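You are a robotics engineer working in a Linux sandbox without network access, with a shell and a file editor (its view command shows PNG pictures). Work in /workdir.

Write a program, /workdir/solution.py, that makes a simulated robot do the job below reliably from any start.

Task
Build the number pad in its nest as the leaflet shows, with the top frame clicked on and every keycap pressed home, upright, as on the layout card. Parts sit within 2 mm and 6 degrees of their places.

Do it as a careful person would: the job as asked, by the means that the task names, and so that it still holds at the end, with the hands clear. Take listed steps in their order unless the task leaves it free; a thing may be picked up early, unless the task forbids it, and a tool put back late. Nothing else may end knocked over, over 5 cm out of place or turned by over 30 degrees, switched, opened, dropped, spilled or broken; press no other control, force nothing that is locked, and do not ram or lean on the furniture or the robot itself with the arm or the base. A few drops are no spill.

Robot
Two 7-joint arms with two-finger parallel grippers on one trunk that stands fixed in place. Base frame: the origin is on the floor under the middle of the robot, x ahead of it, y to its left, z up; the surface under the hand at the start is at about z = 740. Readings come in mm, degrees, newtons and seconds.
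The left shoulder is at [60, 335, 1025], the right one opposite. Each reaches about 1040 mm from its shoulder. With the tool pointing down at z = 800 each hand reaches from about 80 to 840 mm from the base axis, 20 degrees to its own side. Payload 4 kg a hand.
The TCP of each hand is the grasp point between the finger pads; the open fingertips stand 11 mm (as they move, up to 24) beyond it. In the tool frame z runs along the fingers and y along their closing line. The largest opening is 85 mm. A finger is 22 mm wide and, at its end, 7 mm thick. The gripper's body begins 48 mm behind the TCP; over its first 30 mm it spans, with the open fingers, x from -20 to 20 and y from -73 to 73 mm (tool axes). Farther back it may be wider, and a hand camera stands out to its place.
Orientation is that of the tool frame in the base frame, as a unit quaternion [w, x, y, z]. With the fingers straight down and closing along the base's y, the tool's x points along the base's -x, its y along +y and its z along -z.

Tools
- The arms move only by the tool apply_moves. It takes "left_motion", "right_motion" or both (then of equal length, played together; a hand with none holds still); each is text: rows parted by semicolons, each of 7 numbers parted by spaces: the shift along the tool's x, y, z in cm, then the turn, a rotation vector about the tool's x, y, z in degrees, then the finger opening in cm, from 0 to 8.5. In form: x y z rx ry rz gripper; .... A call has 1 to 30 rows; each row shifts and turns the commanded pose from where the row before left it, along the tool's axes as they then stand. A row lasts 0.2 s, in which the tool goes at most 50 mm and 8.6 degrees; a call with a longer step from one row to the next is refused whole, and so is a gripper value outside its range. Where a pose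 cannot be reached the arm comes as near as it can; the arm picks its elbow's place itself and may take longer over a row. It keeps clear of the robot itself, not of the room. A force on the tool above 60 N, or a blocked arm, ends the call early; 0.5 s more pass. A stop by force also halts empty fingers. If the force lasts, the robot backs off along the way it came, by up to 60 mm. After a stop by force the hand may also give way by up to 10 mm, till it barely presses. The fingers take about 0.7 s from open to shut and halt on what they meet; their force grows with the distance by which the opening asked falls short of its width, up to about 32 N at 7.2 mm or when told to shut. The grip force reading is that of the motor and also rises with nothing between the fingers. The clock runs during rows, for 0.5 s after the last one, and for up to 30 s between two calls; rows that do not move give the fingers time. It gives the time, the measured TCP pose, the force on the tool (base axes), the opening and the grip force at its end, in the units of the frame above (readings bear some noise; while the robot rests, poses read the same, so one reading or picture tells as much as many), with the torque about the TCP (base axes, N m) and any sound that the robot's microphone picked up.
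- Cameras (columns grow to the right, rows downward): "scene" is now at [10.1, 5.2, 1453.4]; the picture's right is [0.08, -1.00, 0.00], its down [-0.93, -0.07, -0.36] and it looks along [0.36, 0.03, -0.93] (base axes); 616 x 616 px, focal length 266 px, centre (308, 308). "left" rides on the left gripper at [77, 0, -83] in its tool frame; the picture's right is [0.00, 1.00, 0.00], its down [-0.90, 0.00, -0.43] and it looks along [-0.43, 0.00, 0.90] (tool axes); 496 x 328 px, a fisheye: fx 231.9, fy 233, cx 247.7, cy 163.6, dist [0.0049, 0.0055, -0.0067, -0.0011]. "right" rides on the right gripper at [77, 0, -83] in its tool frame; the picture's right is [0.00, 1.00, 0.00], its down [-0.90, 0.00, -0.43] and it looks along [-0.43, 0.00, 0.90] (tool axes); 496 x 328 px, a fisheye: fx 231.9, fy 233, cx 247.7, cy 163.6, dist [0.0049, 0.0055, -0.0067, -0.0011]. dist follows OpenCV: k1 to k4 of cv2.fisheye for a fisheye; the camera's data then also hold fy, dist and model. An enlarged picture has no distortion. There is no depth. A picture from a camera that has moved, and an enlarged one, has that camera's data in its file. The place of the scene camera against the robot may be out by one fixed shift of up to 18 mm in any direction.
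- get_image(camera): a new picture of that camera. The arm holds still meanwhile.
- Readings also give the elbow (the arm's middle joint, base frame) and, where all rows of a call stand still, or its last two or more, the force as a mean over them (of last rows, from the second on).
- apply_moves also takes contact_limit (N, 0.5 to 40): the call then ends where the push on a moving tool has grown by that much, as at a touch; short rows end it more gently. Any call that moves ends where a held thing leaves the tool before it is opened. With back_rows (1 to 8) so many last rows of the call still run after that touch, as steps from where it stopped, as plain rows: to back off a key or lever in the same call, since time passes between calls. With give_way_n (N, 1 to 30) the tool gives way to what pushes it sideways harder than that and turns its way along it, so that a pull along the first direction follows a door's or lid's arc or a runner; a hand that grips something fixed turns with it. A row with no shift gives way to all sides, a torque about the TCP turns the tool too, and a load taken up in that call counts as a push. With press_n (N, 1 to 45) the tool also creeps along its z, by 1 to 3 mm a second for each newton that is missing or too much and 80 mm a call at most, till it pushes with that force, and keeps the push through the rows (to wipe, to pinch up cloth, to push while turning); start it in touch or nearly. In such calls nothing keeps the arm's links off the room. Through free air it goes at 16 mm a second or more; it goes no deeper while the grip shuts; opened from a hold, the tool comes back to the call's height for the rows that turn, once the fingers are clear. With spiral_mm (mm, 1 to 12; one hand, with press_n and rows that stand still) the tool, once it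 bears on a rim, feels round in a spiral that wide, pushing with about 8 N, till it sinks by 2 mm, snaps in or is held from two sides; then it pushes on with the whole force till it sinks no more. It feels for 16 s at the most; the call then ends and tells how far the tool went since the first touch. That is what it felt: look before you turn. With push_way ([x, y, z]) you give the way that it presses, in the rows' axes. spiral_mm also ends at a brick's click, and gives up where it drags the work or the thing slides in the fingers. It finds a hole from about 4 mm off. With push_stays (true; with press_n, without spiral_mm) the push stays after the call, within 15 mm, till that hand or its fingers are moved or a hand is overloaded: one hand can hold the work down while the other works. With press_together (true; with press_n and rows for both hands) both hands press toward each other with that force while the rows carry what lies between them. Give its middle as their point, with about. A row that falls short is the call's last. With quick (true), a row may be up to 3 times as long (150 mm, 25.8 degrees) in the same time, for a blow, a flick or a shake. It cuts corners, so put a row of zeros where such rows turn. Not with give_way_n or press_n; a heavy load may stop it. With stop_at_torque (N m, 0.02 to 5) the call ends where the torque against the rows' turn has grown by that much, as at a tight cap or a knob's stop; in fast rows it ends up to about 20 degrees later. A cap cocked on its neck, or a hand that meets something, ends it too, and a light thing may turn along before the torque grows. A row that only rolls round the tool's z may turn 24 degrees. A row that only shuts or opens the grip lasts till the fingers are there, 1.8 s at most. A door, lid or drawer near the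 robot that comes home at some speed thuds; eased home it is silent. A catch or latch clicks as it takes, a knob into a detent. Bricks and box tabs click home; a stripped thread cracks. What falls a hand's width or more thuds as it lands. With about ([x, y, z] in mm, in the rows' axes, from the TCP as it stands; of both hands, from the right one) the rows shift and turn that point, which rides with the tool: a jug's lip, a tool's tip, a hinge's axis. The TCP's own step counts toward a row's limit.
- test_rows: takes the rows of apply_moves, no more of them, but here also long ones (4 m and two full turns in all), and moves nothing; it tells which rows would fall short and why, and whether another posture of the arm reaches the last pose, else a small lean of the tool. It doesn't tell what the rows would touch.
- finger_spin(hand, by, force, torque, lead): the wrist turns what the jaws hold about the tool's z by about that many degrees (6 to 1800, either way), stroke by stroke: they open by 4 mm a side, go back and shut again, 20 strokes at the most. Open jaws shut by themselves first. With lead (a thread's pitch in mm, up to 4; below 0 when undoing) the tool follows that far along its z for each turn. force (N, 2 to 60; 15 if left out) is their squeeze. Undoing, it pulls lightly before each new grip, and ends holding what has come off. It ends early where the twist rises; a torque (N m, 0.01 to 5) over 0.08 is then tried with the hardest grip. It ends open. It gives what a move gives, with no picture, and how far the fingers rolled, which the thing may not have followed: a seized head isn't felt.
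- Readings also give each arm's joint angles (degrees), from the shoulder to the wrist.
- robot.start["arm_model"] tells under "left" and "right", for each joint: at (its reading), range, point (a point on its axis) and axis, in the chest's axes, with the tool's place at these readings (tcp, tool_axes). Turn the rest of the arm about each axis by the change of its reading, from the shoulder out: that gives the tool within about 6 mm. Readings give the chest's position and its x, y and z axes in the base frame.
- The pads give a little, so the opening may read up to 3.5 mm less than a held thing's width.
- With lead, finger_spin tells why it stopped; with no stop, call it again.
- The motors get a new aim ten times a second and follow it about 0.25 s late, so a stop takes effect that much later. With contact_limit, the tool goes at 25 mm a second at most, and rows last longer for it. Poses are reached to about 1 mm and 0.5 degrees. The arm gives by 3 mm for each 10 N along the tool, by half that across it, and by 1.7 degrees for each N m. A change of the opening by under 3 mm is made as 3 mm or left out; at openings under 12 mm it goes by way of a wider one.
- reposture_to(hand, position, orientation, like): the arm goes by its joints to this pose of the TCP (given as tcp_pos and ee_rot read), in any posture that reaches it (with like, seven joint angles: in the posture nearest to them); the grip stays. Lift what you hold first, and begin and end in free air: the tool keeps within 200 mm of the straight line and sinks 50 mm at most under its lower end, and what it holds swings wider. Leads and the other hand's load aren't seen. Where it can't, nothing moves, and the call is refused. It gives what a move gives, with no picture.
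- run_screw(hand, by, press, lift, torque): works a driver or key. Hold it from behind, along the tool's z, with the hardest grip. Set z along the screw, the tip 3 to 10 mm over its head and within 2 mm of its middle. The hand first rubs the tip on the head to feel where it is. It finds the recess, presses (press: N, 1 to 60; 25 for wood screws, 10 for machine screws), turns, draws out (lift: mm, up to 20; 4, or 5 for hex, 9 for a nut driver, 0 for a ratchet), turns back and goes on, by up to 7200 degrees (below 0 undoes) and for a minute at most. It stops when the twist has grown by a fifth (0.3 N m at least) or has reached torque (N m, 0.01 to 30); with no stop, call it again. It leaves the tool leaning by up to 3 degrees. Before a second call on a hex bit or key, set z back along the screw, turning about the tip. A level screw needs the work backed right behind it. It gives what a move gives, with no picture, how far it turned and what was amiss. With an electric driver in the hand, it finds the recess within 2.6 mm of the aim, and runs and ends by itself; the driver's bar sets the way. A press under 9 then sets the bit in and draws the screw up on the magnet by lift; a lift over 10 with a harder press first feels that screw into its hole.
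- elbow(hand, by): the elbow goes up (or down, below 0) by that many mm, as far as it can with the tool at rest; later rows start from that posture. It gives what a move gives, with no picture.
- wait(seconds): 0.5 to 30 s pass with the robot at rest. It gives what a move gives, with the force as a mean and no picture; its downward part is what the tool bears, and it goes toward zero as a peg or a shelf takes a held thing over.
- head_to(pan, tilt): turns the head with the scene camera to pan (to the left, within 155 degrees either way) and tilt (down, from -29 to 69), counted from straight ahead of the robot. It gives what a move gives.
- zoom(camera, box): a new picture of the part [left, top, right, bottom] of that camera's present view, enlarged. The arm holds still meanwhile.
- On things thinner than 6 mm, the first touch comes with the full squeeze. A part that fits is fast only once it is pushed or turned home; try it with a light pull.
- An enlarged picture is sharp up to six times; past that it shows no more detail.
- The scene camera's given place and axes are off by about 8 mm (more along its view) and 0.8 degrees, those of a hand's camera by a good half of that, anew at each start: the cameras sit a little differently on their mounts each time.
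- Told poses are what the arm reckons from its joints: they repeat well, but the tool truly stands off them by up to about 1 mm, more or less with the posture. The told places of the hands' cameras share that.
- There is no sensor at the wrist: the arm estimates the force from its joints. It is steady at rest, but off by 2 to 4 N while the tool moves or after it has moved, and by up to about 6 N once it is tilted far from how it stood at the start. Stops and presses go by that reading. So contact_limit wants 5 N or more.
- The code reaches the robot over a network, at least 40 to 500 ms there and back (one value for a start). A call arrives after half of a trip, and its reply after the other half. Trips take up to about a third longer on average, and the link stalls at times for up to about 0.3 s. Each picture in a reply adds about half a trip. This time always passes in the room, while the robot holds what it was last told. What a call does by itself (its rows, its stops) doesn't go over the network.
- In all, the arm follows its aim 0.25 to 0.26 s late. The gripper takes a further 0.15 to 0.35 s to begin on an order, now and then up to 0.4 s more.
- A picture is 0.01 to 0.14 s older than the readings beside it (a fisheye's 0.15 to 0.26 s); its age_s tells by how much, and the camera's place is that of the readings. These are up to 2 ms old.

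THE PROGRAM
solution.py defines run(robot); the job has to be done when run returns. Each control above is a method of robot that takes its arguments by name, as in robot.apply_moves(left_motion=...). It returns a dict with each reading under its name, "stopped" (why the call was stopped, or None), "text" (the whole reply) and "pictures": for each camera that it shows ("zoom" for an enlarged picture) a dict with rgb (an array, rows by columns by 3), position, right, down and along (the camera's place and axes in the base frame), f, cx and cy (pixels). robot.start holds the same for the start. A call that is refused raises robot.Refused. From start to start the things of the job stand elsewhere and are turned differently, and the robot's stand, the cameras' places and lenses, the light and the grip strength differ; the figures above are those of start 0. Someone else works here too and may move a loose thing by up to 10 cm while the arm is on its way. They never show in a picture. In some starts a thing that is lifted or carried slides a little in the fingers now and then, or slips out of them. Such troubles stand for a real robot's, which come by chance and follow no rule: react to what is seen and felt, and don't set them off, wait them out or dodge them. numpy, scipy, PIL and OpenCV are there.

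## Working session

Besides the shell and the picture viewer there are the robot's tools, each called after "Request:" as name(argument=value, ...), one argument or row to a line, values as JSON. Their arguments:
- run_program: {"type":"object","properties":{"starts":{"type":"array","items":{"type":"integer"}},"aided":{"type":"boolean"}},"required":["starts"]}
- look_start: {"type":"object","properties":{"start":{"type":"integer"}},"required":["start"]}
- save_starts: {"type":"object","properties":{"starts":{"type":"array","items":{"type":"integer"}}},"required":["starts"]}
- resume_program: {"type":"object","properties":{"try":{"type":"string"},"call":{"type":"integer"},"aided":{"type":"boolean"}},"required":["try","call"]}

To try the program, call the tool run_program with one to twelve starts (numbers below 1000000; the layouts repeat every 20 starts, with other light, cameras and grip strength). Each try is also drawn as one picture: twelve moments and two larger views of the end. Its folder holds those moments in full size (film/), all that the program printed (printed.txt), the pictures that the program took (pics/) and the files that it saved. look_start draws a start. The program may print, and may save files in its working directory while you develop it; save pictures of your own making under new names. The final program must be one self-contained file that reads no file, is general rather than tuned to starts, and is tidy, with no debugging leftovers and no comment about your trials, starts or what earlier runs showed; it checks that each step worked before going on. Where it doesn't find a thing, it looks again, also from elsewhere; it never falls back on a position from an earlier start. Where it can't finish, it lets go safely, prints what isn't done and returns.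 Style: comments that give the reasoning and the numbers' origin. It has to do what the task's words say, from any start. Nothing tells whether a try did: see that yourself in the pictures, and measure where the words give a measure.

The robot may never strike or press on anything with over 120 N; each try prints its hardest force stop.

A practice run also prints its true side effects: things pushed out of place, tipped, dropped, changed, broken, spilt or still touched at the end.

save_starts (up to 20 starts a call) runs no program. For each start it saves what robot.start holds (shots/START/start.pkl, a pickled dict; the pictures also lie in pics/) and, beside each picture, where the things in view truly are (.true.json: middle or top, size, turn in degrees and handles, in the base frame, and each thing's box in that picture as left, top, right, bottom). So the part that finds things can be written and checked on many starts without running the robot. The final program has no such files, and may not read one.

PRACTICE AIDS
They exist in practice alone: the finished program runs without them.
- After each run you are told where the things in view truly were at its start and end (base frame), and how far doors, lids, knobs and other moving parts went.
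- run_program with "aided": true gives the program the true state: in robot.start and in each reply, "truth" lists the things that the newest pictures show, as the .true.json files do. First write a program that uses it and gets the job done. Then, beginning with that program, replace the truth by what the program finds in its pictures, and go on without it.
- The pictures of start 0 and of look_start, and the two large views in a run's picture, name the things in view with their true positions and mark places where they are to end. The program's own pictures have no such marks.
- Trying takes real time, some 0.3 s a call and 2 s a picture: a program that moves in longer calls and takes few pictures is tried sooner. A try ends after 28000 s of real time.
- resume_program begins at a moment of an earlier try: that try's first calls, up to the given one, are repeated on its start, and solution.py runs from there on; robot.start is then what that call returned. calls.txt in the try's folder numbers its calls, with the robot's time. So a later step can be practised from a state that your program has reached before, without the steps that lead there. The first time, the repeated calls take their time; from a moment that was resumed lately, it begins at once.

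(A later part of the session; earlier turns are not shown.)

```bash
cd /workdir; cut -c1-200 src/40_parts.py
```

```text
# --------------------------------------------------------------------- parts
# Sizes are measured in the hand cameras' pictures. In each part's frame x points to the end
# with the pins, which is the top of the keypad, and z up.

# Keys as printed on the layout card, in the leaflet's order: row by row from the pins' end.
KEYS = ['7', '8', '9', '4', '5', '6', '1', '2', '3', '0', 'DEL', 'ENT']
HOLES = {name: (21.0 - 19 * (i // 3), 19.0 - 19 * (i % 3)) for i, name in enumerate(KEYS)}

# Heights over the table: the nest's plate, the case's floor, rim and pins, the finished pad's
# frame and keys, and the pedestals of the parts rest.
PLATE, FLOOR, RIM, PINS, FRAME_TOP, KEY_TOP, PEDESTAL = 8.0, 15.0, 21.7, 28.0, 30.0, 41.0, 17.0

# The nest's frame lies on the table under the plate. The plate is 140 x 120 with bevelled edges.
PLATE_SOLID = ('red', block(139.2, 119.2, 0, PLATE))
NEST = Shape(4, [PLATE_SOLID])
CONTACTS = Shape(2, marks=[('light', [rectangle(9.5, 1.7, FLOOR, 40.8, 3.05 * i) for i in range(-3, 4)])])
BOLT_TABS = [block(26, 26, 0, 12, 0, y) for y in (-71, 71)]
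PAD = Shape(3, [PLATE_SOLID, ('not red', block(100, 63, FLOOR - 1, FRAME_TOP))],
            [('dark', [rectangle(8.2, 8.2, FRAME_TOP, *hole) for hole in HOLES.values()])])

# A layer's frame lies in the middle of its underside. `squeeze` is how far the opening asked
# falls short of its width; `tips` is the fingertips' height over the underside.
Layer = namedtuple('Layer', 'name shape body width squeeze tips seat')
SHEET, FRAME = block(94, 57, 0, 1), block(100, 63, 0, 9)
MEMBRANE = Layer('green membrane', Shape(3, [('green', SHEET)], [
    ('white', [disc(6.3, 1, *hole) for hole in HOLES.values()]),
    ('dark', [disc(6, 1, 39.1, y) for y in (-19, 19)])]), SHEET, 57, 2.5, -3.5, FLOOR)
DOME_SHEET = Layer('blue dome sheet', Shape(3, [('blue', SHEET)], [
    ('dark', [disc(6, 1, 39.1, y) for y in (-19, 19)])]), SHEET, 57, 2.5, -3.5, FLOOR + 1)
TOP_FRAME = Layer('top frame', Shape(3, marks=[
    ('dark', [rectangle(8.2, 8.2, 9, *hole) for hole in HOLES.values()] + [disc(5.7, 9, 39.5, y) for y in (-19, 19)]),
    ('green', [disc(4.8, 9, 40.8, 0)])]), FRAME, 63, 8, 2, FRAME_TOP - 9)

# A keycap's frame lies in the middle of its top: a tapered body on a square stem.
CAP_HEIGHT = 17.5
CAP_BODY = np.vstack([rectangle(15, 15, 0), rectangle(17.7, 17.7, -10.1)])
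CAP_STEM = block(7, 7, -CAP_HEIGHT, -10.1)
CAP_MIDDLE = np.array([0, 0, -5.2])
# It rests on its stem, on the edges of stem and skirt, on a side, or on its top.
UPRIGHT, LEANING, ON_SIDE, ON_TOP = 0, 48, 97, 180
CAP_TINTS = {name: {'DEL': 'red', 'ENT': 'green'}.get(name, 'white') for name in KEYS}
INK_TINTS = {'white': 'dark', 'red': 'white', 'green': 'white'}

# Outlines of the legends as right,up in tenths of a mm from the top's middle. All are underlined.
LEGENDS = {
    '0': '-6,-31 -17,-27 -26,-16 -29,-6 -30,19 -26,43 -19,52 -7,58 4,58 16,54 22,47 28,30 29,5 26,-12 20,-22 '
         '9,-30 / 11,-11 14,20 10,38 4,45 -2,46 -7,44 -13,35 -15,6 -10,-15 -5,-18 3,-19',
    '1': '-25,-32 -28,-28 -26,-20 -11,-20 -5,-16 -6,40 -10,42 -24,33 -27,36 -26,44 -7,57 7,58 11,55 11,-15 14,-19 '
         '30,-20 32,-24 31,-31',
    '2': '-30,-30 -31,-20 -26,-11 10,24 13,31 11,41 3,46 -8,44 -14,34 -28,35 -27,44 -19,54 -8,58 3,59 16,56 26,48 '
         '29,32 26,21 -7,-10 -10,-16 29,-18 29,-31',
    '3': '-7,-31 -20,-27 -26,-22 -31,-11 -29,-7 -20,-6 -10,-16 1,-19 8,-17 13,-10 14,-2 8,5 -6,8 -10,11 -7,20 '
         '3,21 9,26 11,31 10,40 2,45 -6,45 -18,35 -27,35 -30,39 -22,52 -6,58 6,58 18,53 24,47 27,39 25,25 15,14 '
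         '28,3 30,-3 28,-16 21,-26 4,-31',
    '4': '7,-29 7,-18 3,-13 -28,-13 -35,-9 -34,0 2,56 8,58 19,58 22,55 22,5 25,0 33,-2 35,-5 33,-12 23,-15 22,-29 '
         '18,-32 / -1,-1 6,2 7,33 5,36 0,34 -19,3 -17,0',
    '5': '0,-31 -13,-30 -25,-24 -30,-16 -29,-10 -18,-9 -7,-18 3,-18 10,-14 15,-5 12,8 3,16 -6,15 -16,10 -26,10 '
         '-29,13 -28,52 -24,58 22,59 25,55 23,48 -6,47 -13,42 -14,30 -11,26 7,28 15,26 26,18 29,11 29,-13 24,-21 '
         '15,-28',
    '6': '-7,-31 -18,-26 -28,-13 -31,0 -31,26 -26,42 -18,52 -3,58 14,56 22,50 26,42 25,39 14,37 6,44 -3,45 -10,39 '
         '-14,31 -15,21 -13,18 -2,24 14,24 24,17 29,8 30,-5 26,-18 18,-27 7,-32 / 12,-11 13,3 7,12 -3,13 -12,7 '
         '-14,-4 -6,-18 2,-19',
    '7': '-17,-23 -11,0 13,43 -29,45 -31,56 -28,58 29,58 30,44 8,6 2,-12 0,-30 -2,-32 -16,-32',
    '8': '-10,-31 -21,-27 -28,-19 -31,-11 -29,5 -18,15 -29,29 -28,43 -22,52 -10,57 15,55 23,50 28,40 26,27 16,15 '
         '29,2 29,-15 20,-27 7,-31 / 11,29 11,40 5,46 -6,47 -13,38 -12,27 -4,20 4,21 / 13,-13 13,2 6,9 -6,9 -14,1 '
         '-15,-11 -8,-20 4,-21',
    '9': '-12,-31 -20,-27 -28,-14 -17,-10 -9,-17 2,-18 11,-8 12,6 9,7 -3,2 -17,3 -28,14 -31,27 -27,47 -20,55 '
         '-8,58 8,58 16,53 25,41 29,27 28,1 24,-14 12,-28 -2,-31 / 5,14 11,21 12,34 4,44 -5,46 -14,38 -15,24 '
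         '-9,15 -1,12',
    'DEL': '-40,-9 -60,-7 -59,34 -38,35 -24,27 -21,8 -29,-5 / -31,7 -31,18 -37,26 -48,28 -51,24 -51,2 -48,-2 '
           '-40,-2 / -13,-8 -13,34 20,33 18,28 -4,26 -3,18 16,17 19,12 16,10 -3,9 -4,0 20,-2 20,-9 / 30,-8 30,34 '
           '38,33 39,0 59,-2 62,-4 60,-9',
    'ENT': '-60,-7 -59,35 -26,34 -27,28 -50,27 -49,18 -29,17 -27,12 -31,10 -48,10 -51,2 -48,-1 -26,-2 -26,-8 / '
           '40,-7 40,25 27,29 28,35 60,35 63,33 61,28 50,26 47,-8 / 8,-6 -7,19 -9,-7 -17,-7 -16,35 -5,34 11,7 '
           '13,33 20,34 19,-9',
}


def legend_rings(name):
    rings = [np.array([corner.split(',') for corner in ring.split()], float) / 10 for ring in LEGENDS[name].split('/')]
    return [np.c_[ring[:, 1], -ring[:, 0], np.zeros(len(ring))] for ring in rings] + [rectangle(1.1, 6.2, 0, -5.5)]


@cache
def cap_shape(tint, name=None):
    marks = [(INK_TINTS[tint], legend_rings(name))] if name else []
    return Shape(1.2, [(tint, CAP_BODY), (tint, CAP_STEM)], marks)


@cache
def legend_image(name):
    """The legend on a grid of 0.25 mm that reaches 6.5 mm from the middle, slightly blurred."""
    fine = np.zeros((265, 265), np.uint8)
    cv2.fillPoly(fine, [np.round(132 + 20 * ring[:, 1::-1]).astype(np.int32) for ring in legend_rings(name)], 255)
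    return cv2.GaussianBlur(fine.astype(np.float32), (0, 0), 7)[2::5, 2::5]


def legend_match(picture, T, name, slack=0.75):
    """Correlation of this legend with the top of a cap within `slack` mm of T."""
    top = sample(picture.tint(INK_TINTS[CAP_TINTS[name]]), picture.grid(T, 6.5 + slack, 0.25))
    return float(cv2.matchTemplate(top, legend_image(name), cv2.TM_CCOEFF_NORMED).max())


def resting(point, yaw, tilt):
    """A cap that rests on the level of `point`, its middle over it and its top tipped toward `yaw`."""
    R = turn('z', yaw) @ turn('y', tilt)
    lowest = (np.vstack([CAP_BODY, CAP_STEM]) @ R.T)[:, 2].min()
    return pose(point - np.r_[(R @ CAP_MIDDLE)[:2], lowest], R)


class Cap(namedtuple('Cap', 'name tint tilt pose score')):
    """A loose keycap as seen. Only an upright one has a name, and its pose then reads upright."""

    @property
    def middle(self):
        return apply(self.pose, CAP_MIDDLE)

    @property
    def level(self):
        return apply(self.pose, np.vstack([CAP_BODY, CAP_STEM]))[:, 2].min()

    def distance(self, point):
        return float(np.linalg.norm(self.middle[:2] - point[:2]))


def identify_cap(picture, tint, pixel, level, level_doubt):
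    """The best account of the blob at this pixel as a cap in one of its resting poses, or None."""
    best, shape = None, cap_shape(tint)
    for tilt in (UPRIGHT, LEANING, ON_SIDE, ON_TOP):
        point = picture.onto(pixel, level + (9 if tilt > LEANING else 13)) * [1, 1, 0] + [0, 0, level]
        yaws = range(0, 360 if tilt in (LEANING, ON_SIDE) else 90, 9)
        score, T = search(picture, shape, [resting(point, yaw, tilt) for yaw in yaws], 6, 0.6)[0]
        if score < 0.3:
            continue
        T, agreement = fit(picture, shape, T, [2, 2, level_doubt, 0, 0, 6], (1.5, 0.8, 0.6))
        name, sight = None, picture.camera[:3, 3] - T[:3, 3]
        if T[:3, 2] @ sight > 0.45 * np.linalg.norm(sight):
            # The top faces the camera, so a legend has to show on it.
            match, name, quarter = max((legend_match(picture, T @ flat(0, 0, 0, quarter), name), name, quarter)
                                       for name in KEYS if CAP_TINTS[name] == tint for quarter in (0, 90, 180, 270))
            score += 2 * (match - 0.7)
            if tilt == UPRIGHT:
                T = T @ flat(0, 0, 0, quarter)
        score = (score + agreement) / 2
        if score > 0.55 and (best is None or score > best.score):
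            best = Cap(name if tilt == UPRIGHT else None, tint, tilt, T, score)
    return best


def caps_in(picture, centre, radius, level_doubt=0.0, tints=tuple(INK_TINTS)):
    """The caps that rest on the level of `centre` within `radius` of it, best first."""
    grid = picture.grid(raised(pose(centre), 12), radius, 1.0)
    clear = cv2.erode(sample(picture.clear, grid), np.ones((13, 13)))
    caps = []
    for tint in tints:
        # A cap stands out from its surroundings, which the median gives, by its tint.
        plan = np.clip(sample(picture.tint(tint), grid) + (0 if tint == 'white' else 128), 0, 255).astype(np.uint8)
        excess = cv2.GaussianBlur(np.clip(cv2.subtract(plan, cv2.medianBlur(plan, 51)), 0, 60).astype(float), (0, 0), 5)
        peaks = (excess == cv2.dilate(excess, np.ones((15, 15)))) & (excess > 12) & (clear > 0)
        caps += [identify_cap(picture, tint, pixel, centre[2], level_doubt) for pixel in grid[peaks]]
    return distinct([cap for cap in caps if cap])


def distinct(caps):
    """Of several accounts of one name or one place, keep the best."""
    kept = []
    for cap in sorted(caps, key=lambda cap: -cap.score):
        if all(cap.distance(other.middle) > 14 and (not cap.name or cap.name != other.name) for other in kept):
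            kept.append(cap)
    return kept
```

```bash
cd /workdir; cat src/50_robot.py src/60_mat.py
```

```text
# --------------------------------------------------------------------- robot

class Mishap(Exception):
    """A step went wrong in a way that another attempt may mend."""


class Camera:
    """Takes enlarged pictures of a place. `error` is its measured misplacement on its carrier."""

    def __init__(self, robot, name, data, carrier=np.eye(4)):
        self.robot, self.name, self.data = robot, name, data
        self.mount = np.linalg.inv(carrier) @ camera_pose(data)
        self.error = np.eye(4)

    def look(self, point, radius, carrier=np.eye(4)):
        p = apply(np.linalg.inv(carrier @ self.error @ self.mount), point)
        size, aside = np.array(self.data['rgb'].shape[1::-1]), np.hypot(*p[:2]) + 1e-6
        if self.data.get('model') == 'fisheye':
            offset, half = np.arctan2(aside, p[2]), np.arctan(radius / np.linalg.norm(p))
        else:
            offset, half = aside / p[2], radius / p[2]
        # Enlarging more than six times shows no more detail.
        half = int(np.clip(self.data['f'] * half, size.max() / 12, size.min() / 2))
        middle = np.array([self.data['cx'], self.data['cy']]) + self.data['f'] * offset * p[:2] / aside
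        column, row = np.clip(middle, half, size - half).astype(int).tolist()
        reply = self.robot.zoom(camera=self.name, box=[column - half, row - half, column + half, row + half])
        return Picture(reply['pictures']['zoom'], carrier @ self.error @ np.linalg.inv(carrier))


class Arm:
    """One arm: its readings, its camera, a joint model to plan with, and its moves."""

    ROW_MM, ROW_DEG = 48.0, 8.3      # just under the longest row allowed
    JOINT_MARGIN = np.array([8, 8, 8, 2, 8, 5, 10])

    def __init__(self, robot, side):
        self.robot, self.side, self.readings = robot, side, robot.start
        self.sign = 1 if side == 'left' else -1
        self.model = {k: np.array(v) for k, v in robot.start['arm_model'][side].items()}
        self.chest = pose(robot.start['chest position'], np.array(robot.start['chest axes']).T)
        self.shoulder = apply(self.chest, self.model['point'][1])
        self.camera = Camera(robot, side, robot.start['pictures'][side], self.tool)
        self.grip = min(85.0, self.opening)
        # Beside the work and above all of it, where the arm hides nothing from the scene camera.
        self.parking = flat(330, self.sign * 430, TABLE_Z + 260, self.sign * 45) @ DOWN
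        self.parked_joints = None
        # The nest as this arm reckons it; its z is the table's.
        self.nest = flat(0, 0, TABLE_Z)
        self.heard = ''

    @property
    def tool(self):
        w, x, y, z = self.readings[self.side + '_ee_rot']
        return pose(self.readings[self.side + '_tcp_pos'], Rotation.from_quat([x, y, z, w]).as_matrix())

    @property
    def opening(self):
        return self.readings[self.side + '_opening']

    @property
    def joints(self):
        return np.array(self.readings[self.side + '_joint angles'], float)

    @property
    def table(self):
        return self.nest[2, 3]

    def look(self, point, radius):
        """A picture of that place, with the fingers masked."""
        picture = self.camera.look(point, radius, self.tool)
        tip, gap = tip_reach(self.opening), self.opening / 2
        for side in (-1, 1):
            root = rectangle(23, 22, tip - 38, 0, side * (gap + 11))
            picture.hide(apply(self.tool, np.vstack([rectangle(23, 8, tip + 0.5, 0, side * (gap + 4)), root])))
            picture.hide(apply(self.tool, np.vstack([root * [1.5, 1, 1], rectangle(40, 75, -48, 0, side * 37)])))
        return picture

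    # Planning

    def forward(self, q):
        """Tool pose, Jacobian (mm and radians) and elbow place at these joint angles."""
        T, points, axes = self.chest, [], []
        spins = Rotation.from_rotvec(self.model['axis'] * (q - self.model['at'])[:, None], degrees=True)
        for point, axis, R in zip(self.model['point'], self.model['axis'], spins.as_matrix()):
            points.append(apply(T, point))
            axes.append(T[:3, :3] @ axis)
            T = T @ pose(point - R @ point, R)
        T = T @ pose(self.model['tcp'], self.model['tool_axes'].T)
        return T, np.hstack([np.cross(axes, T[:3, 3] - np.array(points)), axes]).T, points[3]

    def between(self, A, B, extra_turns=0, bow=0.0, row_mm=ROW_MM):
        """Poses, a row apart, from A to B. The roll may go the long way round, and the path
        may bow away from the shoulder, near which the elbow cannot fold far enough."""
        relative = Rotation.from_matrix(A[:3, :3].T @ B[:3, :3])
        quat = relative.as_quat()
        roll = wrap(np.degrees(2 * np.arctan2(quat[2], quat[3])))
        lean = rotvec(relative.as_matrix() @ turn('z', -roll))
        roll += 360 * extra_turns
        shift = B[:3, 3] - A[:3, 3]
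        outward = (A[:3, 3] + shift / 2 - self.shoulder) * [1, 1, 0]
        outward *= bow / np.linalg.norm(outward)
        rows = max((np.linalg.norm(shift) + np.pi * bow) / row_mm, np.hypot(np.linalg.norm(lean), roll) / self.ROW_DEG)
        # Long moves start and end on a half step, which lets the arm settle sooner.
        steps = np.ones(int(rows) + 1) if rows < 1.5 else np.r_[0.5, np.ones(int(rows)), 0.5]
        return [pose(A[:3, 3] + s * shift + np.sin(np.pi * s) * outward,
                     A[:3, :3] @ nudge(np.r_[0, 0, 0, s * lean])[:3, :3] @ turn('z', s * roll))
                for s in np.cumsum(steps) / steps.sum()]

    def follow(self, q, path):
        """Joint angles after the path, or None if it nears a joint's end or drops the elbow."""
        low, high = (self.model['range'] + self.JOINT_MARGIN[:, None] * [1, -1]).T
        low, high = np.minimum(low, q), np.maximum(high, q)
        weight = np.array([1, 1, 1, 300, 300, 300.0])
        for goal in path:
            for _ in range(8):
                T, J, elbow = self.forward(q)
                miss = weight * np.r_[goal[:3, 3] - T[:3, 3], np.radians(rotvec(goal[:3, :3] @ T[:3, :3].T))]
                if np.linalg.norm(miss) < 1:
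                    break
                J = J * weight[:, None]
                q = np.clip(q + np.degrees(J.T @ np.linalg.solve(J @ J.T + 100 * np.eye(6), miss)), low, high)
            else:
                return None
            if elbow[2] < TABLE_Z + 250:
                return None
        return q

    def route(self, q, A, B, row_mm=ROW_MM):
        """(poses, joint angles at the end) of the shortest way from A to B, or None."""
        for bow in (0, 90) if apart(A, B) > 100 else (0,):
            for path in sorted((self.between(A, B, turns, bow, row_mm) for turns in (0, -1, 1)), key=len)[:2]:
                end = self.follow(q, path[1::2] + path[-1:])
                if end is not None:
                    return path, end
        return None

    def effort(self, poses):
        """Rows needed to pass through these poses in turn; infinite if the arm cannot."""
        q, here, rows = self.joints, self.tool, 0
        for goal in poses:
            way = self.route(q, here, goal)
            if way is None:
                return np.inf
            q, here, rows = way[1], goal, rows + len(way[0])
            # A nearly straight arm has little left for corrections.
            rows += max(0.0, 35 - q[3])
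        return rows

    # Moving

    def move(self, goal=None, grip=None, row_mm=ROW_MM, still=0, **options):
        """Go to `goal`, then stand for `still` rows. Returns whether a touch ended the move.

        Rows count from the measured pose, so that one move's error is taken out by the next.
        """
        self.grip = self.grip if grip is None else grip
        path, here = [], self.tool
        if goal is not None:
            way = self.route(self.joints, here, goal, row_mm)
            path = way[0] if way else self.between(here, goal, row_mm=row_mm)
        steps = [np.linalg.inv(A) @ B for A, B in zip([here] + path, path)] + [np.eye(4)] * still
        rows = [' '.join('%.4f' % v for v in (*S[:3, 3] / 10, *rotvec(S), self.grip / 10)) for S in steps]
        for first in range(0, len(rows), 30):
            self.readings = self.robot.apply_moves(**{self.side + '_motion': ';'.join(rows[first:first + 30])}, **options)
            self.heard += ' '.join(re.findall(r'heard:.*', self.readings['text']))
            stop = self.readings['stopped']
            if stop and options and 'left the tool' not in stop:
                return True
            if stop:
                raise Mishap(stop)
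        return False

    def go(self, goal, within=3.0, **options):
        """Move through free air till the tool is within that many mm of `goal`."""
        for _ in range(3):
            self.move(goal, **options)
            miss = np.linalg.inv(goal) @ self.tool
            miss = max(np.linalg.norm(miss[:3, 3]), np.linalg.norm(rotvec(miss)) / 2)
            if miss < within:
                return
        if miss > 3:
            raise Mishap('the %s arm fell short' % self.side)

    def lower(self, goal, row_mm=3.0):
        """Move slowly, ending at a touch. Returns how far above `goal` the tool stands."""
        self.move(goal, row_mm=row_mm, contact_limit=6)
        return self.tool[2, 3] - goal[2, 3]

        self.move(grip=opening, still=1)

    def above(self, T):
        """T raised to the height at which fingers and load pass over the finished pad."""
        return raised(T, max(0.0, self.table + 90 - T[2, 3]))

    def rise(self, **options):
        if self.tool[2, 3] < self.table + 80:
            self.go(self.above(self.tool), within=8, **options)

    def travel(self, goal, **options):
        """Up, across and down to `goal`."""
        if apart(self.tool, goal) > 10:
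            self.rise()
            if self.route(self.joints, self.tool, self.above(goal)) is None:
                raise Mishap('the %s arm has no way there' % self.side)
            if goal[2, 3] < self.table + 80:
                self.move(self.above(goal))
        self.go(goal, **options)

    def park(self):
        if np.linalg.norm((self.tool - self.parking)[:3, 3]) > 10:
            self.rise()
            if self.route(self.joints, self.tool, self.parking) is None:
                self.reset_posture()
            else:
                self.move(self.parking)
        if self.parked_joints is None:
            self.parked_joints = self.joints

    def reset_posture(self):
        """Park by the joints, in the posture of the first parking: the elbow drifts over many moves."""
        self.move(raised(self.tool, self.parking[2, 3] - self.tool[2, 3]))
        x, y, z, w = Rotation.from_matrix(self.parking[:3, :3]).as_quat().tolist()
        like = self.model['at'] if self.parked_joints is None else self.parked_joints
        self.readings = self.robot.reposture_to(hand=self.side, position=self.parking[:3, 3].tolist(),
                                                orientation=[w, x, y, z], like=like.tolist())


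# ----------------------------------------------------------------------- mat

class Mat:
    """A plan of the work mat from one scene picture: how far it reaches and where it is bare."""

    HALF, STEP = 520, 4.0

    def __init__(self, picture, nest):
        self.centre = nest[:3, 3]
        grid = picture.grid(pose(self.centre), self.HALF, self.STEP)
        colour = np.log(sample(cv2.GaussianBlur(picture.rgb, (0, 0), 1.2), grid) + 5)
        hue = colour[..., [0, 2]] - colour[..., [1]]
        # Round the nest the mat's colour is the commonest. Hue ignores shadows, and in
        # it the mat's sheen shifts red more than blue.
        near = slice(len(hue) // 2 - 45, len(hue) // 2 + 45)
        bare = (np.abs(hue - np.median(hue[near, near], (0, 1))) < [0.3, 0.17]).all(2).astype(np.uint8)
        bare = cv2.morphologyEx(bare, cv2.MORPH_OPEN, np.ones((3, 3)))
        # Closing by 44 mm wipes out the keycaps, which are tracked one by one.
        bare = cv2.morphologyEx(bare, cv2.MORPH_CLOSE, cv2.getStructuringElement(cv2.MORPH_ELLIPSE, (11, 11)))
        outline = max(cv2.findContours(bare, cv2.RETR_EXTERNAL, cv2.CHAIN_APPROX_SIMPLE)[0], key=cv2.contourArea)
        self.area = cv2.fillPoly(np.zeros_like(bare), [outline], 1)
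        self.room = self.STEP * cv2.distanceTransform(np.pad(bare * self.area, 1), cv2.DIST_L2, 5)[1:-1, 1:-1]

    def cell(self, point):
        cell = np.round((point[:2] - self.centre[:2] + self.HALF) / self.STEP).astype(int)
        return tuple(np.clip(cell, 0, len(self.area) - 1))

    def holds(self, point):
        """Whether the point lies on the mat or on something that lies on it. The cards stand outside."""
        return bool(self.area[self.cell(point)])

    def room_at(self, point):
        """Distance to the mat's edge or to the nearest thing larger than a keycap."""
        return self.room[self.cell(point)]

    def free_spot(self, caps):
        """A bare place near the nest, with room for a leaning hand."""
        ticks = np.arange(-self.HALF, self.HALF + 1, self.STEP)
        points = self.centre + np.stack([*np.meshgrid(ticks, ticks, indexing='ij'), 0 * self.room], -1)
        room = np.min([self.room] + [np.linalg.norm((points - cap.middle)[..., :2], axis=2) - 10 for cap in caps], 0)
        # Both arms work best some 450 mm straight ahead.
        merit = np.minimum(room, 55) - 0.04 * np.linalg.norm(points[..., :2] - [450, 0], axis=2)
        return points[np.unravel_index(merit.argmax(), merit.shape)]
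```

```bash
cd /workdir; cat src/70_job.py
```

```text
# ----------------------------------------------------------------------- job

CAP_OPENING = 30         # 6 mm of play on each side of a cap
CAP_GRIP_DEPTH = 3.5     # so that the fingertips still clear the seated caps with the stem in its hole

# A way to move a keycap: the arm, the tool's pose at the grip, and the cap's pose when let go.
# Without such a pose the cap goes to its hole.
Transfer = namedtuple('Transfer', 'arm grasp release')


class Job:

    def __init__(self, robot):
        self.robot = robot
        self.arms = [Arm(robot, 'left'), Arm(robot, 'right')]
        self.scene = Camera(robot, 'scene', robot.start['pictures']['scene'])
        self.nest = self.mat = self.spot = None
        self.loose = []          # loose keycaps as last seen
        self.done = []           # names of the layers and keys that are in place

    def use(self, arm):
        """Only one arm is over the work at a time."""
        for other in self.arms:
            if other is not arm:
                other.park()
        return arm

    def overview(self, point, radius):
        self.use(None)
        return self.scene.look(point, radius)

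    def attempt(self, what, step, tries):
        """Repeat `step` till it reports success, letting go and backing off after each mishap."""
        for _ in range(tries):
            try:
                if step():
                    return
            except Mishap as mishap:
                print('%s: %s' % (what, mishap))
                self.let_go()
        raise Mishap('gave up on ' + what)

    def let_go(self):
        for arm in self.arms:
            if arm.grip < arm.opening - 1:
                # Whatever is still between the fingers is set down first.
                arm.lower(raised(arm.tool, arm.table + tip_reach(arm.opening) + 2 - arm.tool[2, 3]), row_mm=5)
                arm.set_grip(min(85, arm.opening + 10))
            arm.rise()

    # The nest

    def find_nest(self):
        """Place the nest by the scene camera, good to some 30 mm; turn the head if it doesn't show."""
        for pan in (None, 0, 35, -35):
            if pan is not None:
                self.robot.head_to(pan=pan, tilt=58)
                self.scene = Camera(self.robot, 'scene', self.robot.get_image(camera='scene')['pictures']['scene'])
            middle = flat(480, 0, TABLE_Z)
            picture = self.overview(middle[:3, 3], 380)
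            score, self.nest = search(picture, NEST, [middle @ flat(0, 0, 0, a) for a in range(-90, 90, 4)], 300, 3)[0]
            if score > 0.55:
                return True
        return False

    def calibrate(self, arm):
        """Measure the hand camera's misplacement and the nest's pose together.

        The misplacement turns with the hand while the nest doesn't, so three views tell them
        apart, all but their heights. A touch on the case's floor settles those.
        """
        views, nest = [], self.nest
        for yaw in (0, 90, 180):
            self.use(arm).travel(flat(*nest[:2, 3], TABLE_Z + 120, arm.sign * yaw) @ pose((15, 0, 0)) @ DOWN,
                                 grip=85, still=2)
            picture = arm.look(nest[:3, 3], 130)
            guesses = [search(picture, NEST, [nest @ flat(0, 0, dz, a) for a in (-4, -2, 0, 2, 4)], 45, 1.5)[0]
                       for dz in (-12, -6, 0, 6, 12)]
            seen, agreement = fit(picture, NEST, max(guesses, key=lambda guess: guess[0])[1],
                                  [10, 10, 10, 2, 2, 3], (5, 2, 1, 0.6))
            if agreement < 0.7:
                raise Mishap('the nest is not clear in the hand camera')
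            # The gold contacts mark the keypad's top.
            seen = max((search(picture, CONTACTS, [seen @ flat(0, 0, 0, a)], 2, 0.4)[0][0], a) for a in (0, 180))[1], seen
            seen = seen[1] @ flat(0, 0, 0, seen[0])
            views.append((arm.tool, arm.tool @ np.linalg.inv(arm.tool @ arm.camera.error) @ seen))
            arm.camera.error, nest = self.solve_views(views, TABLE_Z)
        floor = tool_at(flat(*nest[:2, 3], TABLE_Z + FLOOR, arm.sign * 90), 0)
        arm.go(raised(floor, 25), grip=0)
        if not arm.move(raised(floor, -25), row_mm=3, contact_limit=6):
            raise Mishap('the floor of the case was not felt')
        arm.camera.error, arm.nest = self.solve_views(views, arm.tool[2, 3] - tip_reach(0) - FLOOR)
        self.nest = arm.nest
        arm.rise()
        return True

    @staticmethod
    def solve_views(views, table):
        """The camera's error and the nest's pose that make (tool, nest as seen) pairs agree."""
        corners, first = rectangle(140, 120, PLATE), views[0][1]

        def nest(x):
            return flat(*first[:2, 3] + x[6:8], table, yaw_of(first) + x[8])

        def misses(x):
            seen = [apply(tool @ nudge(x[:6]) @ np.linalg.inv(tool) @ T, corners) for tool, T in views]
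            # Told poses are good to about 0.7 mm, the camera's place to 5 mm and 0.5 degrees.
            return np.r_[np.ravel(seen - apply(nest(x), corners)) / 0.7, x[:6] / [5, 5, 5, 0.5, 0.5, 0.5]]

        x = least_squares(misses, np.zeros(9)).x
        return nudge(x[:6]), nest(x)

    def map_table(self):
        """Set the scene camera right by the nest that the hands have measured, and map the mat."""
        picture = self.overview(self.nest[:3, 3], 130)
        seen = search(picture, NEST, [self.nest @ flat(0, 0, 0, a) for a in (-2, 0, 2)], 45, 2)[0][1]
        seen, agreement = fit(picture, NEST, seen, [30, 30, 20, 0.6, 0.6, 2], (8, 4, 2, 1.5, 1))
        if agreement < 0.7:
            raise Mishap('the nest is not clear in the scene camera')
        self.scene.error = self.nest @ np.linalg.inv(seen) @ self.scene.error
        self.mat = Mat(self.overview(self.nest[:3, 3], Mat.HALF), self.nest)
        return True

    # The three layers

    def find_layer(self, layer):
        """Look on the left, where the parts rest stands, then in the nest, then farther round."""
        for x, y in ((-30, 260), (0, 0), (0, -260), (-200, 260), (-200, 0)):
            middle = flat(*self.nest[:3, 3] + [x, y, PEDESTAL])
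            picture = self.overview(middle[:3, 3], 210)
            T = search(picture, layer.shape, [middle @ flat(0, 0, 0, a) for a in range(0, 360, 4)], 180, 1.5)[0][1]
            T, agreement = fit(picture, layer.shape, T, [3, 3, 3, 0, 0, 4], (2.5, 1.5))
            if agreement > 0.55:
                return T
        raise Mishap('not found')

    def view_layer(self, arm, layer, T):
        """The layer's pose near T, by the hand camera."""
        picture = arm.look(T[:3, 3], 75)
        T = search(picture, layer.shape, [T @ flat(0, 0, 0, a) for a in range(-12, 13, 3)], 22, 1)[0][1]
        # Its far end stands high if it has caught on the pins.
        fits = [fit(picture, layer.shape, T @ nudge([0, 0, lift, 0, -1.2 * lift, 0]), [3, 3, 3, 3, 5, 3], (4, 2, 1, 0.6))
                for lift in (0, 6)]
        T, agreement = max(fits, key=lambda result: result[1])
        if agreement < 0.55:
            raise Mishap('not where it was')
        return T

    def layer_grasp(self, arm, layer, T, half_turn):
        """Fingers at the middle of the long sides, where the case's walls leave gaps for them."""
        height = T[2, 3] + layer.tips
        if apart(T, arm.nest) < 10:
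            T, height = arm.nest, max(height, arm.table + layer.seat + 0.5)
        return tool_at(flat(*T[:2, 3], height, yaw_of(T) + half_turn), layer.width)

    def lay(self, layer):
        """One attempt to bring a layer from wherever it lies into the case."""
        T = self.find_layer(layer)
        efforts = {}
        for arm in self.arms:
            for half_turn in (0, 180):
                grasp = self.layer_grasp(arm, layer, T, half_turn)
                target = self.layer_grasp(arm, layer, raised(arm.nest, layer.seat), half_turn)
                efforts[arm, half_turn] = arm.effort([arm.above(grasp), grasp, arm.above(grasp), arm.above(target)])
        arm, half_turn = min(efforts, key=efforts.get)
        if efforts[arm, half_turn] == np.inf:
            raise Mishap('out of reach')
        for _ in range(4):
            self.use(arm).travel(arm.above(self.layer_grasp(arm, layer, T, half_turn)), grip=layer.width + 12, still=2)
            T = self.view_layer(arm, layer, T)
            # In the case no corner stands more than 2.5 mm off; one on a wall or pin is 6 mm up.
            off = apply(np.linalg.inv(raised(arm.nest, layer.seat)) @ T, layer.body) - layer.body
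            if np.abs(off).max() < 3:
                return layer is not TOP_FRAME or self.press(arm, pose((0, 0, FRAME_TOP)), (32, 42))
            held = self.pick_layer(arm, layer, T, half_turn)
            self.place_layer(arm, layer, held)
            T = raised(arm.nest, layer.seat)
        return False

    def pick_layer(self, arm, layer, T, half_turn):
        """Returns the layer's pose in the tool's frame."""
        grasp = self.layer_grasp(arm, layer, T, half_turn)
        arm.go(raised(grasp, 14), within=1.5)
        if arm.lower(grasp, row_mm=4) > 2:
            raise Mishap('the fingers met something')
        arm.set_grip(layer.width - layer.squeeze)
        held = np.linalg.inv(arm.tool) @ T
        arm.rise(row_mm=15)
        if not layer.width - 1.5 < arm.opening < layer.width + 4:
            arm.set_grip(layer.width + 12)
            raise Mishap('not in the fingers')
        return held

    def place_layer(self, arm, layer, held):
        arm.travel(raised(arm.nest, PINS + 7) @ np.linalg.inv(held), still=2)
        for _ in range(3):
            picture = arm.look(arm.nest[:3, 3] + [0, 0, PINS], 85)
            expected = arm.tool @ held
            guesses = [expected @ nudge([0, 0, 0, 0, pitch, 0]) for pitch in (0, -5, 5)]
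            T, agreement = fit(picture, layer.shape, search(picture, layer.shape, guesses, 8, 0.8)[0][1],
                               [4, 3, 3, 2, 6, 3], (3, 1.5, 0.8, 0.6), expected, arm.tool[:3, :3])
            if agreement < 0.5:
                raise Mishap('not seen in the fingers')
            held = np.linalg.inv(arm.tool) @ T
            picture.hide(apply(T, layer.body * [1.04, 1.06, 1]))
            nest = self.refit_nest(arm, picture, NEST)
            arm.go(raised(nest, PINS + 2) @ np.linalg.inv(held), within=0.35, still=1)
            # Down till the fingertips are all but on the floor, or the frame on the walls.
            goal = raised(nest, layer.seat + 1) @ np.linalg.inv(held)
            goal = raised(goal, max(0, nest[2, 3] + FLOOR + 0.5 + tip_reach(layer.width) - goal[2, 3]))
            if arm.lower(goal, row_mm=2) < 2.5:
                break
            arm.go(raised(nest, PINS + 7) @ np.linalg.inv(held), still=2)
        else:
            arm.lower(goal, row_mm=2)
        arm.set_grip(layer.width + 9)
        arm.rise()

    @staticmethod
    def refit_nest(arm, picture, shape):
        """The nest as reckoned in this posture, which may differ from others by a millimetre."""
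        nest, agreement = fit(picture, shape, arm.nest, [1.5, 1.5, 0.7, 0.15, 0.15, 0.4])
        return nest if agreement > 0.4 else arm.nest

    def press(self, arm, place, forces):
        """Press with shut fingers on that place of the nest; returns whether a snap was heard."""
        top = arm.nest @ place
        yaw = yaw_of(top) + 90 * round((yaw_of(arm.tool @ DOWN) - yaw_of(top)) / 90)
        start = tool_at(flat(*top[:3, 3], yaw), 0)
        if arm.grip > 0:
            arm.set_grip(0)
        for force in forces:
            arm.go(raised(start, 4), within=0.8)
            before = len(arm.heard)
            arm.move(still=10, press_n=force)
            snapped = 'snap' in arm.heard[before:]
            arm.move(raised(start, 20))
            if snapped:
                break
        arm.rise()
        return snapped

    # Finding the keycaps

    def hide_fixtures(self, picture, nest):
        """Mask the white bolt tabs and the pad, neither of which is a loose cap."""
        for corners in BOLT_TABS + [block(104, 67, PLATE, KEY_TOP)]:
            picture.hide(apply(nest, corners))

    def note(self, caps):
        """Take newly seen caps into the list of loose ones, in place of older accounts."""
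        # Drawings on the leaflet can pass for a tipped cap, but they lie beyond the mat.
        caps = [cap for cap in caps if cap.score > 0.9 and cap.name or cap.score > 0.66 and self.mat.holds(cap.middle)]
        self.loose = caps + [old for old in self.loose
                             if all(old.distance(cap.middle) > 14 and (not cap.name or cap.name != old.name) for cap in caps)]
        return caps

    def candidate(self, name):
        """That key's cap, or else a tipped cap of its colour, which shows no name."""
        named = [cap for cap in self.loose if cap.name == name]
        tipped = [cap for cap in self.loose if not cap.name and cap.tint == CAP_TINTS[name]]
        return max(named or tipped, key=lambda cap: cap.score, default=None)

    def survey(self, wanted):
        """Read the table in tiles at the scene camera's sharpest, till the wanted caps are found."""
        tiles = [(x, y) for x in (-110, 110) for y in (-130, 110, -370)]
        tiles += [(x, 350) for x in (-110, 110)] + [(x, y) for x in (-300, 290) for y in (-130, 110, -370)]
        seen = []
        for x, y in tiles:
            middle = self.nest[:3, 3] + [x, y, 0]
            picture = self.overview(middle, 130)
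            self.hide_fixtures(picture, self.nest)
            seen = distinct(seen + caps_in(picture, middle, 170))
            self.note(seen)
            if all(any(cap.name == name for cap in self.loose) for name in wanted):
                return
            if (x, y) == tiles[5] and all(self.candidate(name) for name in wanted):
                return

    def view_cap(self, arm, cap):
        """The cap at that place as the hand camera shows it."""
        picture = arm.look(cap.middle, 48)
        self.hide_fixtures(picture, arm.nest)
        self.loose = [other for other in self.loose if other.distance(cap.middle) > 14]
        # It lies on the table, in a hole of the carrier, or on the plate or the carrier.
        for height in (0, 4, 10):
            near = [c for c in caps_in(picture, np.r_[cap.middle[:2], arm.table + height], 40, 1.5, (cap.tint,))
                    if c.distance(cap.middle) < 25]
            if near and near[0].score > (0.75 if near[0].tilt else 1.0):
                break
        found = self.note(near)
        if not found:
            raise Mishap('not where it was')
        return min(found, key=lambda c: c.distance(cap.middle))

    # Moving the keycaps

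    def grasps(self, cap):
        """Lists of (fingertip frame, tilt in which to set the cap down), the better lists first."""
        yaw = np.degrees(np.arctan2(-cap.pose[0, 1], cap.pose[1, 1]))
        quarters = [yaw + quarter for quarter in (0, 90, 180, 270)]

        def tips(height, yaw, lean=0):
            return flat(*cap.middle[:2], cap.level + height, yaw) @ nudge([0, 0, 0, 0, lean, 0])

        if cap.tilt == UPRIGHT:
            height = CAP_HEIGHT - CAP_GRIP_DEPTH
            # Beyond the upright hand's reach it leans, and brings the cap nearer first.
            return [[(tips(height, a), None) for a in quarters]] + [
                [(tips(height - 1, a, side * lean), UPRIGHT) for a in quarters for side in (-1, 1)] for lean in (12, 24)]
        # A tipped cap is taken across the axis it tips about, just above the carrier's height, and
        # set down one resting pose further up. That leans the hand by 48 degrees, camera uppermost.
        if cap.tilt != ON_TOP:
            return [[(tips(11.5, yaw + 180), {LEANING: UPRIGHT, ON_SIDE: LEANING}[cap.tilt])],
                    [(tips(11.5, yaw + a, lean), cap.tilt) for a in (0, 180) for lean in (0, -15, 15)]]
        # From its top onto its side takes another 30 degrees at the grip, and so a free spot.
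        by_stem = [(tips(12.5, a), ON_TOP) for a in quarters]
        if self.spot is None or cap.distance(self.spot) > 15:
            return [by_stem]
        return [[(tips(7.5, a, -30), ON_SIDE + 5) for a in quarters], by_stem]

    def crowding(self, cap, grasp):
        """What the nearness of other things costs this grasp, in rows."""
        pads = apply(grasp, [(x, y, tip_reach(CAP_OPENING)) for x in (-8, 8) for y in (-19, 19)])
        cost = sum(3 * max(0, 8 - self.mat.room_at(pad)) for pad in pads)
        for other in self.loose:
            if other.distance(cap.middle) > 14:
                cost += sum(15 * max(0, 18 - other.distance(pad)) for pad in pads)
        # The camera stands 77 mm out from the fingers. The cards rise at the mat's far edge.
        camera = apply(grasp, (95, 0, -83))
        if camera[0] > self.nest[0, 3] and not self.mat.holds(camera):
            cost += 100
        if camera[2] < self.nest[2, 3] + 80:
            cost += 3 * max(0, 30 - self.mat.room_at(camera))
        return cost

    def releases(self, arm, cap, tips, tilt):
        """Poses in which this arm might let the cap go at the free spot."""
        if self.spot is None or cap.distance(self.spot) > 15 and any(c.distance(self.spot) < 45 for c in self.loose):
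            self.spot = self.mat.free_spot(self.loose)
        # Turning up happens about the closing line, with the hand leaning back toward its shoulder.
        way = self.spot - arm.shoulder
        for aside in (0, -45, 45):
            yaw = np.degrees(np.arctan2(way[1], way[0])) + aside + (180 if tilt != cap.tilt else 0)
            R = turn('z', yaw) @ turn('y', cap.tilt - tilt) @ turn('z', -yaw_of(tips)) @ cap.pose[:3, :3]
            lowest = (np.vstack([CAP_BODY, CAP_STEM]) @ R.T)[:, 2].min()
            yield pose(np.r_[self.spot[:2], arm.table] - np.r_[(R @ CAP_MIDDLE)[:2], lowest], R)

    def plan(self, cap):
        """The cheapest way to move this cap on."""
        for options in self.grasps(cap):
            best, cheapest = None, np.inf
            for arm in self.arms:
                for tips, tilt in options:
                    grasp = tool_at(tips, 16)
                    cost = self.crowding(cap, grasp)
                    if cost >= cheapest or arm.effort([arm.above(grasp), grasp]) + cost >= cheapest:
                        continue
                    for release in [None] if tilt is None else self.releases(arm, cap, tips, tilt):
                        end = (self.seat(arm.nest, cap.name) if release is None else release) @ np.linalg.inv(cap.pose) @ grasp
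                        total = cost + arm.effort([arm.above(grasp), grasp, arm.above(grasp), arm.above(end), end])
                        if total < cheapest:
                            best, cheapest = Transfer(arm, grasp, release), total
            if best:
                return best
        for arm in self.arms:
            arm.reset_posture()
        raise Mishap('out of reach')

    @staticmethod
    def seat(nest, name):
        return nest @ pose((*HOLES[name], KEY_TOP))

    def fit_key(self, name):
        """One step toward getting this key in: put it in, or else turn a tipped cap up."""
        if not self.candidate(name):
            self.survey([name])
        cap = self.candidate(name)
        if not cap:
            raise Mishap('not found')
        transfer = self.plan(cap)
        for _ in range(4):
            arm = self.use(transfer.arm)
            arm.travel(arm.above(transfer.grasp), grip=CAP_OPENING, still=2)
            cap = self.view_cap(arm, cap)
            if cap.name not in (name, None):
                return False
            transfer = self.plan(cap)
            miss = np.linalg.inv(arm.tool) @ arm.above(transfer.grasp)
            if transfer.arm is arm and np.linalg.norm(miss[:3, 3]) < 12 and np.linalg.norm(rotvec(miss)) < 20:
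                break
        else:
            return False
        held = self.pick_cap(arm, cap, transfer.grasp)
        if transfer.release is not None:
            self.set_down(arm, cap, transfer.release, held)
            return False
        self.insert(arm, name, held)
        if not self.in_hole(arm, [name]):
            raise Mishap('not in its hole')
        if not self.press(arm, pose((*HOLES[name], KEY_TOP)), (16, 28)):
            print('key %s: no snap heard' % name)
        return True

    def pick_cap(self, arm, cap, grasp):
        """Returns the cap's pose in the tool's frame."""
        arm.go(raised(grasp, 14), within=1.0)
        if arm.lower(grasp, row_mm=4) > 2:
            raise Mishap('the fingers met something')
        self.loose = [other for other in self.loose if other is not cap]
        arm.set_grip(0)
        held = np.linalg.inv(arm.tool) @ cap.pose
        held[1, 3] = 0      # the fingers centre it
        arm.rise(row_mm=15)
        if arm.opening < 3:
            raise Mishap('not in the fingers')
        return held

    def set_down(self, arm, cap, release, held):
        goal = raised(release, 0.3) @ np.linalg.inv(held)
        arm.travel(raised(goal, 10), within=1.5)
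        arm.lower(goal, row_mm=2)
        arm.set_grip(CAP_OPENING)
        arm.rise(row_mm=15)
        tilt = min((UPRIGHT, LEANING, ON_SIDE, ON_TOP), key=lambda tilt: abs(tilt - tilt_of(release)))
        expected = cap._replace(pose=release, tilt=tilt)
        self.loose.append(expected)
        arm.travel(arm.above(tool_at(flat(*expected.middle, yaw_of(arm.tool @ DOWN)), 16)), still=2)
        self.view_cap(arm, expected)

    def insert(self, arm, name, held):
        """Start the stem in its hole and let go; the cap drops the last 4 mm."""
        shape = cap_shape(CAP_TINTS[name], name)
        entry = FRAME_TOP + CAP_HEIGHT - KEY_TOP      # height over its seat at which the stem enters
        arm.travel(raised(self.seat(arm.nest, name), entry + 8) @ np.linalg.inv(held), still=2)
        for _ in range(3):
            expected = arm.tool @ held
            picture = arm.look(expected[:3, 3] - [0, 0, 8], 52)
            # Between the pads it can slide, and swing about the closing line.
            guesses = [arm.tool @ nudge([0, 0, 0, 0, pitch, 0]) @ held for pitch in (0, -7, 7, -14, 14)]
            guesses = [pose(expected[:3, 3], guess[:3, :3]) for guess in guesses]
            T, agreement = fit(picture, shape, search(picture, shape, guesses, 6, 0.3)[0][1],
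                               [3, 1, 1, 1.5, 6, 2], (1.0, 0.5, 0.4), expected, arm.tool[:3, :3])
            if agreement < 0.4:
                raise Mishap('not seen in the fingers')
            held = np.linalg.inv(arm.tool) @ T
            for placed in [T] + [self.seat(arm.nest, key) for key in KEYS if key in self.done]:
                picture.hide(apply(placed, np.vstack([CAP_BODY, CAP_STEM]) * [1.15, 1.15, 1]))
            nest = self.refit_nest(arm, picture, PAD)
            seated = self.seat(nest, name) @ np.linalg.inv(held)
            arm.go(raised(seated, entry + 1.8), within=0.35, still=1)
            # As deep as the fingertips can go without touching the neighbouring keys.
            tips = apply(seated, rectangle(20, 30, tip_reach(16)))[:, 2].min()
            if arm.lower(raised(seated, max(entry - 3, nest[2, 3] + KEY_TOP + 0.6 - tips)), row_mm=1.5) < 1.2:
                break
            arm.go(raised(seated, entry + 8), still=2)
        else:
            raise Mishap('the stem does not enter')
        arm.set_grip(25)
        arm.move(raised(arm.tool, 14), row_mm=8)
        arm.go(raised(seated, 35), grip=0, still=2)

    def in_hole(self, arm, names):
        """Which of these keys show their legend upright at their seat. A cap that stands on the
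        frame is 6 mm higher, which shifts its legend by 3 mm in the slanted view."""
        seats = [self.seat(arm.nest, name) for name in names]
        picture = arm.look(np.mean(seats, 0)[:3, 3], 35 + 2 * len(names))
        return [name for name, seat in zip(names, seats) if legend_match(picture, seat, name, 1.5) > 0.7]

    # The whole

    def build(self):
        self.attempt('the nest', self.find_nest, 1)
        for arm in reversed(self.arms):
            self.attempt('the %s camera' % arm.side, partial(self.calibrate, arm), 3)
        self.attempt('the table', self.map_table, 3)
        for layer in (MEMBRANE, DOME_SHEET, TOP_FRAME):
            self.attempt('the ' + layer.name, partial(self.lay, layer), 6)
            self.done.append(layer.name)
        self.survey(KEYS)
        for name in KEYS:
            self.attempt('key ' + name, partial(self.fit_key, name), 16)
            self.done.append(name)


def run(robot):
    job = Job(robot)
    try:
        job.build()
    except (Mishap, robot.Refused) as problem:
        print('Stopped:', problem)
    job.let_go()
    job.use(None)
    missing = [name for name in [layer.name for layer in (MEMBRANE, DOME_SHEET, TOP_FRAME)] + KEYS if name not in job.done]
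    print('Not done: ' + ', '.join(missing) if missing else 'The number pad is built.')
```

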